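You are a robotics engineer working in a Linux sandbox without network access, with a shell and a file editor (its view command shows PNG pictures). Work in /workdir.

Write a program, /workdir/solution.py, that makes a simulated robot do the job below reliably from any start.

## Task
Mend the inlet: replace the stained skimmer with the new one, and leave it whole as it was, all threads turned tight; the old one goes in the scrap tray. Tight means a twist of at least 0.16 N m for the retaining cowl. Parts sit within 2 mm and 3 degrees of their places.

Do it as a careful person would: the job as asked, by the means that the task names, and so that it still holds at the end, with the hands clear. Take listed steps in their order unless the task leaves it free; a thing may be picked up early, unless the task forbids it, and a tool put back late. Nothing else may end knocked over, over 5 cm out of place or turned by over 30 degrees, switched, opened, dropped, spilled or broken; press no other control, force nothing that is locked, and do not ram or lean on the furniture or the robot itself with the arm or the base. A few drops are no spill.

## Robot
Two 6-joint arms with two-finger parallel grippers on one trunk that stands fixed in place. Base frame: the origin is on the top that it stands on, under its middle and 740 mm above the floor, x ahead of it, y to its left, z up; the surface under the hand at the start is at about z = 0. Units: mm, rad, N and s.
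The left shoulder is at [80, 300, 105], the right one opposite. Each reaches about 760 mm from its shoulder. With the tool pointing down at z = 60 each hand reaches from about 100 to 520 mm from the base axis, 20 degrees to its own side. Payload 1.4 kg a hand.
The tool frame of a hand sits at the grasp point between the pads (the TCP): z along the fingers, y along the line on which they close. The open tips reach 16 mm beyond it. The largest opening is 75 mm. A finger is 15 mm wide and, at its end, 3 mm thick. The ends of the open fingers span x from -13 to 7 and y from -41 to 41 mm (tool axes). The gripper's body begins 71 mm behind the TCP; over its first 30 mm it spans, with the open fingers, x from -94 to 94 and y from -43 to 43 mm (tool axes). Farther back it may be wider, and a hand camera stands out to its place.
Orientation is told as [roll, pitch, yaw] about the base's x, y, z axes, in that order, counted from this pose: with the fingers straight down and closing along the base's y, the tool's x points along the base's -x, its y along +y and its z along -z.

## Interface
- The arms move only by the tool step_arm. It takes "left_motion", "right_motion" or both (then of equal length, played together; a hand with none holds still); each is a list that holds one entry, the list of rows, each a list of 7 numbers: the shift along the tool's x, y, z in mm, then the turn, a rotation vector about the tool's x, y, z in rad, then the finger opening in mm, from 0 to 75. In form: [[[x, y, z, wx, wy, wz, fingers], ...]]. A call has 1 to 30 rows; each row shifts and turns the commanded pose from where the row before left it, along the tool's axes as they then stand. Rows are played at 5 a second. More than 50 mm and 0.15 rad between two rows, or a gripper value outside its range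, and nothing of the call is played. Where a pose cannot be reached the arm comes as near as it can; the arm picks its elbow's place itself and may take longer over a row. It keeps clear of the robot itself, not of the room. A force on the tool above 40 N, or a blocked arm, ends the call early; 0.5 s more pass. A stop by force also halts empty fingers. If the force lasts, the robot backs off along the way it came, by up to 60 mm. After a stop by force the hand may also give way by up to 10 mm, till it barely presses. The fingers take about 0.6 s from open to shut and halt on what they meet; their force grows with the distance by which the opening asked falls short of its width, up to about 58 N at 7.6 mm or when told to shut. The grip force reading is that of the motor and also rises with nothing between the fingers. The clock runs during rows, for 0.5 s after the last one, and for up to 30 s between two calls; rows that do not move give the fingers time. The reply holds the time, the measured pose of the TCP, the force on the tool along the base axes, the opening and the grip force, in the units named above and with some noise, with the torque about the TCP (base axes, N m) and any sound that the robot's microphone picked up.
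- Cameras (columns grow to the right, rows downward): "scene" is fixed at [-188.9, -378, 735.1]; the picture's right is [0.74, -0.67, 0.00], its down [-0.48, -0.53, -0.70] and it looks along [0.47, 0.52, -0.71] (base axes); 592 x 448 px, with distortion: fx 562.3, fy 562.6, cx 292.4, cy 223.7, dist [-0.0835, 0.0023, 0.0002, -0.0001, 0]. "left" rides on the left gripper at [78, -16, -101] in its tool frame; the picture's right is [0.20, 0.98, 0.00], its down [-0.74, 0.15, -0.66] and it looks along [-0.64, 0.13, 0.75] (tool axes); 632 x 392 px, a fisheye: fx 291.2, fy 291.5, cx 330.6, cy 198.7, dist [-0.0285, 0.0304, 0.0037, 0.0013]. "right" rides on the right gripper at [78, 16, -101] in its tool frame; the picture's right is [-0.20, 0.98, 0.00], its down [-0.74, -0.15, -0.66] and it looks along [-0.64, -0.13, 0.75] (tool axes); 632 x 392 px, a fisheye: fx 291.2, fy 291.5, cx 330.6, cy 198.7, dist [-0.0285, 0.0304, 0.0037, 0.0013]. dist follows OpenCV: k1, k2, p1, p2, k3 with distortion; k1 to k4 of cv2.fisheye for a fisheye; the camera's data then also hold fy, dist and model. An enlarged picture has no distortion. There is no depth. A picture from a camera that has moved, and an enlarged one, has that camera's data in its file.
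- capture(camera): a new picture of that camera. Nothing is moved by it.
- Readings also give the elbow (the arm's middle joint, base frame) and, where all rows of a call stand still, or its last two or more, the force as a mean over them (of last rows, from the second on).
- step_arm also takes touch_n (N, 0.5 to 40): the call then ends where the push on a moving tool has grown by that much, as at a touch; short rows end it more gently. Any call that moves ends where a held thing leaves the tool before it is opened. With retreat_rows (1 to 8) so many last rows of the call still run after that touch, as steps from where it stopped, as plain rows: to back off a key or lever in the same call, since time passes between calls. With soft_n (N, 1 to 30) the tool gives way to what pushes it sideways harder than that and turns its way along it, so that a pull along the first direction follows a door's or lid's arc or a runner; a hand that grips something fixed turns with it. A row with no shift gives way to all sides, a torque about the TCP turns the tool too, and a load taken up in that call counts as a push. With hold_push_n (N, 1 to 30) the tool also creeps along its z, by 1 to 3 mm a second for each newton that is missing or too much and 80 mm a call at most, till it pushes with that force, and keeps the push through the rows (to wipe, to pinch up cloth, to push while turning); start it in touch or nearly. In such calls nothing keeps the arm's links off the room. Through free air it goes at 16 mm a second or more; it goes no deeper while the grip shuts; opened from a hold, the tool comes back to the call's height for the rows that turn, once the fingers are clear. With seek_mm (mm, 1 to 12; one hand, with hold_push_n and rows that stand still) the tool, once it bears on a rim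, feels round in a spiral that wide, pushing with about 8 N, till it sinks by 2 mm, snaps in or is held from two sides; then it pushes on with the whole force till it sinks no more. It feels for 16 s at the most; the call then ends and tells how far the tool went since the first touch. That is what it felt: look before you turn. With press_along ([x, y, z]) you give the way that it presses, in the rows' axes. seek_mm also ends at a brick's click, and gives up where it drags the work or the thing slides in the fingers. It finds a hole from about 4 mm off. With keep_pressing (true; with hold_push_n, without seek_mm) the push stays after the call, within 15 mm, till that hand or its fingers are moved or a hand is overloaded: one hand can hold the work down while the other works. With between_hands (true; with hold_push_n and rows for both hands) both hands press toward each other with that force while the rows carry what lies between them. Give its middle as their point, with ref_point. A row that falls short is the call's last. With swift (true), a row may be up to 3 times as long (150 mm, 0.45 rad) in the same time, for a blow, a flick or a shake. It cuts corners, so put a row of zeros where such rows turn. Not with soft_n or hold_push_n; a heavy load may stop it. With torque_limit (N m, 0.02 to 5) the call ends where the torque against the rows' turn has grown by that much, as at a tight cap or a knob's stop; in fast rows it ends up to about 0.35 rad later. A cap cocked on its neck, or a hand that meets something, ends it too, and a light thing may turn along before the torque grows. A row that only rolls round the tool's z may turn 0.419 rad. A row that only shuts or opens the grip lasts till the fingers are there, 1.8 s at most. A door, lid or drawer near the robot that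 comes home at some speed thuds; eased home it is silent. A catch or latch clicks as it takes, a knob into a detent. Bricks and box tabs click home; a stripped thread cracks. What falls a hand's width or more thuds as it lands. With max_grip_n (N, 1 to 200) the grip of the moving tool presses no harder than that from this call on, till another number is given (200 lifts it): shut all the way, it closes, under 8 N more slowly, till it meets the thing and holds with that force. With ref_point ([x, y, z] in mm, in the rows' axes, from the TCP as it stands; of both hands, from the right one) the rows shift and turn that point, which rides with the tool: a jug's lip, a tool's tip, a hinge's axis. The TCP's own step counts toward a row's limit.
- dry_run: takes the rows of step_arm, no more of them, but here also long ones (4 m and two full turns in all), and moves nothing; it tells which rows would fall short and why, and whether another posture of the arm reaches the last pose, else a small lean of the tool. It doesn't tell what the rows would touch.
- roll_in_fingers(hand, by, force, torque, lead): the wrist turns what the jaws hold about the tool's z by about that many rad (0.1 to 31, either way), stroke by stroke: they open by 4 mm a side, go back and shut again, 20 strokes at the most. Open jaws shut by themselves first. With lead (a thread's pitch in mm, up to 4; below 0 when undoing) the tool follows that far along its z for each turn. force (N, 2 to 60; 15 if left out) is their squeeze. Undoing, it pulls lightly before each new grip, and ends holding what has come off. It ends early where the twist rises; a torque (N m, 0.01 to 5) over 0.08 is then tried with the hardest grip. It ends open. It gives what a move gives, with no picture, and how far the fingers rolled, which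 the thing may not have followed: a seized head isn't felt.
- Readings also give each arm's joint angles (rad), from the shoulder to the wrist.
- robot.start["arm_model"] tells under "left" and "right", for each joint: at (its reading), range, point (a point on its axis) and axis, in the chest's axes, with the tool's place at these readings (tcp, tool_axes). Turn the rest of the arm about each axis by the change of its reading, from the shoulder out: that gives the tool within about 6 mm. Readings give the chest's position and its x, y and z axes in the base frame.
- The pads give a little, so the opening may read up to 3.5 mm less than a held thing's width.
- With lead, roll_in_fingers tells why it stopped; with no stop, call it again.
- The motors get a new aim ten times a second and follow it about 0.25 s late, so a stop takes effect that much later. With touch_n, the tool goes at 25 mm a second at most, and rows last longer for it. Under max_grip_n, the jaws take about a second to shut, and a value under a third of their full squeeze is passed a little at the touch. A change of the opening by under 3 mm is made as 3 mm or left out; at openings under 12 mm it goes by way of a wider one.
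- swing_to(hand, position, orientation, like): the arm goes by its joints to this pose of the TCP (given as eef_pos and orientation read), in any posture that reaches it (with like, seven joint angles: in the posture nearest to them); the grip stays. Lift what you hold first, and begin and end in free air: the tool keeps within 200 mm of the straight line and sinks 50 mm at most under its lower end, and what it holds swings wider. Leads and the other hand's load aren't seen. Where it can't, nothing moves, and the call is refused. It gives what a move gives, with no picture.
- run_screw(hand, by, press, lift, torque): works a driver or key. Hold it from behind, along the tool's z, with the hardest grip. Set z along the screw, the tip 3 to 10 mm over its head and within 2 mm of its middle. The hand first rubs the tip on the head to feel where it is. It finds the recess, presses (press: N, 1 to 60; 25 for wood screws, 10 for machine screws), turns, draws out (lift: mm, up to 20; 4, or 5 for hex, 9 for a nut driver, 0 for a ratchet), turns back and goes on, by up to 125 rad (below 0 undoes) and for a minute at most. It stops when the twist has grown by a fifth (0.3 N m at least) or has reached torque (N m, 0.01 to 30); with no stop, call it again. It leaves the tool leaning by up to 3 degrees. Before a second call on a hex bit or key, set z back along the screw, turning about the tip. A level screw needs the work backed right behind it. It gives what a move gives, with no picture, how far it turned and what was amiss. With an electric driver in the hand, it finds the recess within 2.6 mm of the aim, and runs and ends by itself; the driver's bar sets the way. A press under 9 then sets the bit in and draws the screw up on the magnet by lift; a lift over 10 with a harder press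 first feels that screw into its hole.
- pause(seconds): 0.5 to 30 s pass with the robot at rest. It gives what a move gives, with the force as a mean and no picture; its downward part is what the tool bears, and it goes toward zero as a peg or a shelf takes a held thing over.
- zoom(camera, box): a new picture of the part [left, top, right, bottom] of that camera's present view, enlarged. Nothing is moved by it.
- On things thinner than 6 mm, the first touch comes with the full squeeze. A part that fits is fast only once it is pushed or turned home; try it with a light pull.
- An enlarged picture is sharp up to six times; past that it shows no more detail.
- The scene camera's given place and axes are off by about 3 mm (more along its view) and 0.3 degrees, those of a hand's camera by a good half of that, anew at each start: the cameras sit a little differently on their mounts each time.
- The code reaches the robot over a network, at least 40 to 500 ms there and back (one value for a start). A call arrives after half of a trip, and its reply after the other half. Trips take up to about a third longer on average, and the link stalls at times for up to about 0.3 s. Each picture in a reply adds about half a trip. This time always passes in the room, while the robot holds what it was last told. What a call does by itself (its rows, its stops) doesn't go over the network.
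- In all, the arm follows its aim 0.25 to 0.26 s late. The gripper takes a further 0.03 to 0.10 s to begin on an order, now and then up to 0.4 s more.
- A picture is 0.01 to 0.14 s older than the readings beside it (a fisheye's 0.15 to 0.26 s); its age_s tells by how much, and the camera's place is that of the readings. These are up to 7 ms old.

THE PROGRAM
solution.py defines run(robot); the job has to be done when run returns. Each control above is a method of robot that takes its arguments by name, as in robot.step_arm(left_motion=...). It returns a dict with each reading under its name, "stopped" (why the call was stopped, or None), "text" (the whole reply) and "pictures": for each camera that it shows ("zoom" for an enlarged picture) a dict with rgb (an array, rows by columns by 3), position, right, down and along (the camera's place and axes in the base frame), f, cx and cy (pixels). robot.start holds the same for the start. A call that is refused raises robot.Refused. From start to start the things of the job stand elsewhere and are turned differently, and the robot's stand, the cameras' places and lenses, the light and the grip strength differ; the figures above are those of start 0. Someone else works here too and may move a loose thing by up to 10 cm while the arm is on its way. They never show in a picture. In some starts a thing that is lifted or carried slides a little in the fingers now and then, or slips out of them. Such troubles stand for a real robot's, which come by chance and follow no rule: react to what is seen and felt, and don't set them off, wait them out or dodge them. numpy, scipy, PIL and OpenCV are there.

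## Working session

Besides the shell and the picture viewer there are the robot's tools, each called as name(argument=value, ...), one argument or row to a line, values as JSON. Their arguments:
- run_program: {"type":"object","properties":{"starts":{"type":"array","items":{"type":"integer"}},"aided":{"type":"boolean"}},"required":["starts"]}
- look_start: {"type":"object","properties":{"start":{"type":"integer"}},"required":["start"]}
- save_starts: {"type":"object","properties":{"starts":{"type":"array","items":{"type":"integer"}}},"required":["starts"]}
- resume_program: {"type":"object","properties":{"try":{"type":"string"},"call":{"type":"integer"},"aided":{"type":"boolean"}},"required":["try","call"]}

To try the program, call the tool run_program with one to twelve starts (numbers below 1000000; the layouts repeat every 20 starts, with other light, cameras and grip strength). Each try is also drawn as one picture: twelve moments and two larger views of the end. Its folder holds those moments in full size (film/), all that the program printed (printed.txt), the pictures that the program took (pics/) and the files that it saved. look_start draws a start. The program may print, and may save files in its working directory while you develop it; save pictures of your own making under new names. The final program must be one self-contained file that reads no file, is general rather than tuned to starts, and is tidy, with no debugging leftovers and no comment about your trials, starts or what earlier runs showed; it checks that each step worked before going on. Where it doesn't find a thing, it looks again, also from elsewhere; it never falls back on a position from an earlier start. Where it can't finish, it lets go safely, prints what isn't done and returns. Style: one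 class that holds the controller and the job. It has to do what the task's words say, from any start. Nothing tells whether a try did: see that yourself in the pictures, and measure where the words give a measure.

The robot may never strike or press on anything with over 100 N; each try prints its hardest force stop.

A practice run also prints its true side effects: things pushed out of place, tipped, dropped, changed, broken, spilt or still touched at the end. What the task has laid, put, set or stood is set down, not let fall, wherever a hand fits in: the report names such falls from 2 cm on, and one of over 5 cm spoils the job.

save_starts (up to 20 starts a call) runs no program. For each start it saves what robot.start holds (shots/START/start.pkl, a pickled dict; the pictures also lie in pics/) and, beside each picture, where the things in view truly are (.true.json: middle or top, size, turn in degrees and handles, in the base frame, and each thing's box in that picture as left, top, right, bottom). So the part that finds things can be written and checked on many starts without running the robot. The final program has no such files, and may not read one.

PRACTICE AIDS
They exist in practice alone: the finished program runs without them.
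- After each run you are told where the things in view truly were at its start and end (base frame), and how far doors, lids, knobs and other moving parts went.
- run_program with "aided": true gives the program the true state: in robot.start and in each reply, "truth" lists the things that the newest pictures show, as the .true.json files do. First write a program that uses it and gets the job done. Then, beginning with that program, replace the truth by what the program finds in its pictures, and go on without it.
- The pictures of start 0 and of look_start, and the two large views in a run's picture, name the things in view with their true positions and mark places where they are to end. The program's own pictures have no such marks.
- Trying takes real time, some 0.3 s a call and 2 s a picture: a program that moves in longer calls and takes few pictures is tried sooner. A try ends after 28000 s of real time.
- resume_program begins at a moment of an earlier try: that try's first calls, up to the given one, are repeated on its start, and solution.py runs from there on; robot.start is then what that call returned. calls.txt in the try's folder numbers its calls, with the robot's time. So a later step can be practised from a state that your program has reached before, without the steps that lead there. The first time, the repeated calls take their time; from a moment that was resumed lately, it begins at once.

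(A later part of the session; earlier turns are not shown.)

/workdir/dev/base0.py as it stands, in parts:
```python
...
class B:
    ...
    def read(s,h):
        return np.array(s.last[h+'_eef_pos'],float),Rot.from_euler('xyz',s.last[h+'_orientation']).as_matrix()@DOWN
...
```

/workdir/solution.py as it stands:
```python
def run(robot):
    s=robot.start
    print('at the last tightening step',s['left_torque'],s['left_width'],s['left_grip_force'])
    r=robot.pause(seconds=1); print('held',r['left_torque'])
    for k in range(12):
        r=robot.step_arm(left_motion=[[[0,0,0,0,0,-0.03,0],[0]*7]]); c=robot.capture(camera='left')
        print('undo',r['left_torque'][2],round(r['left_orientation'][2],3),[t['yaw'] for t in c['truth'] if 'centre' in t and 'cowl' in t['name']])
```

resume_program(
  try="051_start117",
  call=355,
  aided=true,
)

```text
start 117: the program ran to its end; ended at 673 s after 25 calls; force stops 0; side effects: wi cowl is still touched; picture: runs/056_start117/film.png
truly, at the start (base frame, mm): new skimmer middle [301.0, 250.0, 15.0], turned 26.0 degrees; gas cone middle [290.0, 90.0, 95.0], turned -90.0 degrees; retaining cowl middle [290.0, 90.0, 64.0], turned -90.0 degrees; scrap tray top [251.0, -82.0, 4.0], turned -74.0 degrees; spares tray middle [293.0, 272.0, 8.0], turned -89.0 degrees; yellow duster middle [408.0, 496.0, 17.0], its own corners [[301.0, 566.0, 1.0], [304.0, 464.0, 1.0], [497.0, 487.0, 1.0], [448.0, 605.0, 1.0]], 33% lying open; inlet block middle [290.0, 90.0, 24.0], turned -90.0 degrees; scrap tray middle [251.0, -82.0, 8.0], turned -74.0 degrees; ion inlet leaflet middle [488.0, -7.0, 133.0], turned -87.0 degrees
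truly, at the end (base frame, mm): gas cone middle [289.0, 90.0, 95.0], turned -121.0 degrees; retaining cowl middle [290.0, 90.0, 64.0], turned 104.0 degrees; stained skimmer middle [251.0, -82.0, 15.0], turned -60.0 degrees; scrap tray top [251.0, -82.0, 4.0], turned -74.0 degrees; inlet block middle [290.0, 90.0, 24.0], turned -90.0 degrees; scrap tray middle [251.0, -82.0, 8.0], turned -74.0 degrees; spares tray middle [294.0, 272.0, 8.0], turned -89.0 degrees; ion inlet leaflet middle [488.0, -7.0, 133.0], turned -87.0 degrees; yellow duster middle [408.0, 496.0, 17.0], its own corners [[301.0, 566.0, 1.0], [304.0, 464.0, 1.0], [497.0, 487.0, 1.0], [448.0, 605.0, 1.0]], 33% lying open
at the last tightening step [-0.18, -0.03, 0.77] 52.6 55.9
held [-0.28, -0.02, 0.76]
undo 0.51 -0.116 [89.0]
undo 0.26 -0.114 [89.0]
undo -0.03 -0.108 [89.0]
undo -0.26 -0.101 [89.0]
undo -0.31 -0.079 [91.0]
undo -0.27 -0.044 [93.0]
undo -0.32 -0.017 [94.0]
undo -0.32 0.012 [96.0]
undo -0.3 0.044 [98.0]
undo -0.28 0.075 [100.0]
undo -0.24 0.108 [101.0]
undo -0.2 0.148 [104.0]
```

```bash
cd /workdir; cp dev/core5.py solution.py; cmp solution.py runs/051_start123/solution.py && echo "identical to the last tested file"; python3 -c "
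import ast;t=ast.parse(open('solution.py').read());print([n.name for n in t.body if isinstance(n,ast.ClassDef)])"; grep -n "open(\|pickle\|truth\|imwrite" solution.py; tail -5 solution.py; for r in runs/051*; do echo $r $(cat $r/printed.txt); done
```

```text
identical to the last tested file
['InletJob']
            print("The inlet is mended.")


def run(robot):
    InletJob(robot).mend()
runs/051_start112 The inlet is mended.
runs/051_start113 The inlet is mended.
runs/051_start114 The inlet is mended.
runs/051_start115 The inlet is mended.
runs/051_start116 The inlet is mended.
runs/051_start117 The inlet is mended.
runs/051_start118 The inlet is mended.
runs/051_start119 Trying again: the retaining cowl is no longer where it was. The inlet is mended.
runs/051_start120 Trying again: the retaining cowl is no longer where it was. The inlet is mended.
runs/051_start121 The inlet is mended.
runs/051_start122 The inlet is mended.
runs/051_start123 The inlet is mended.
```

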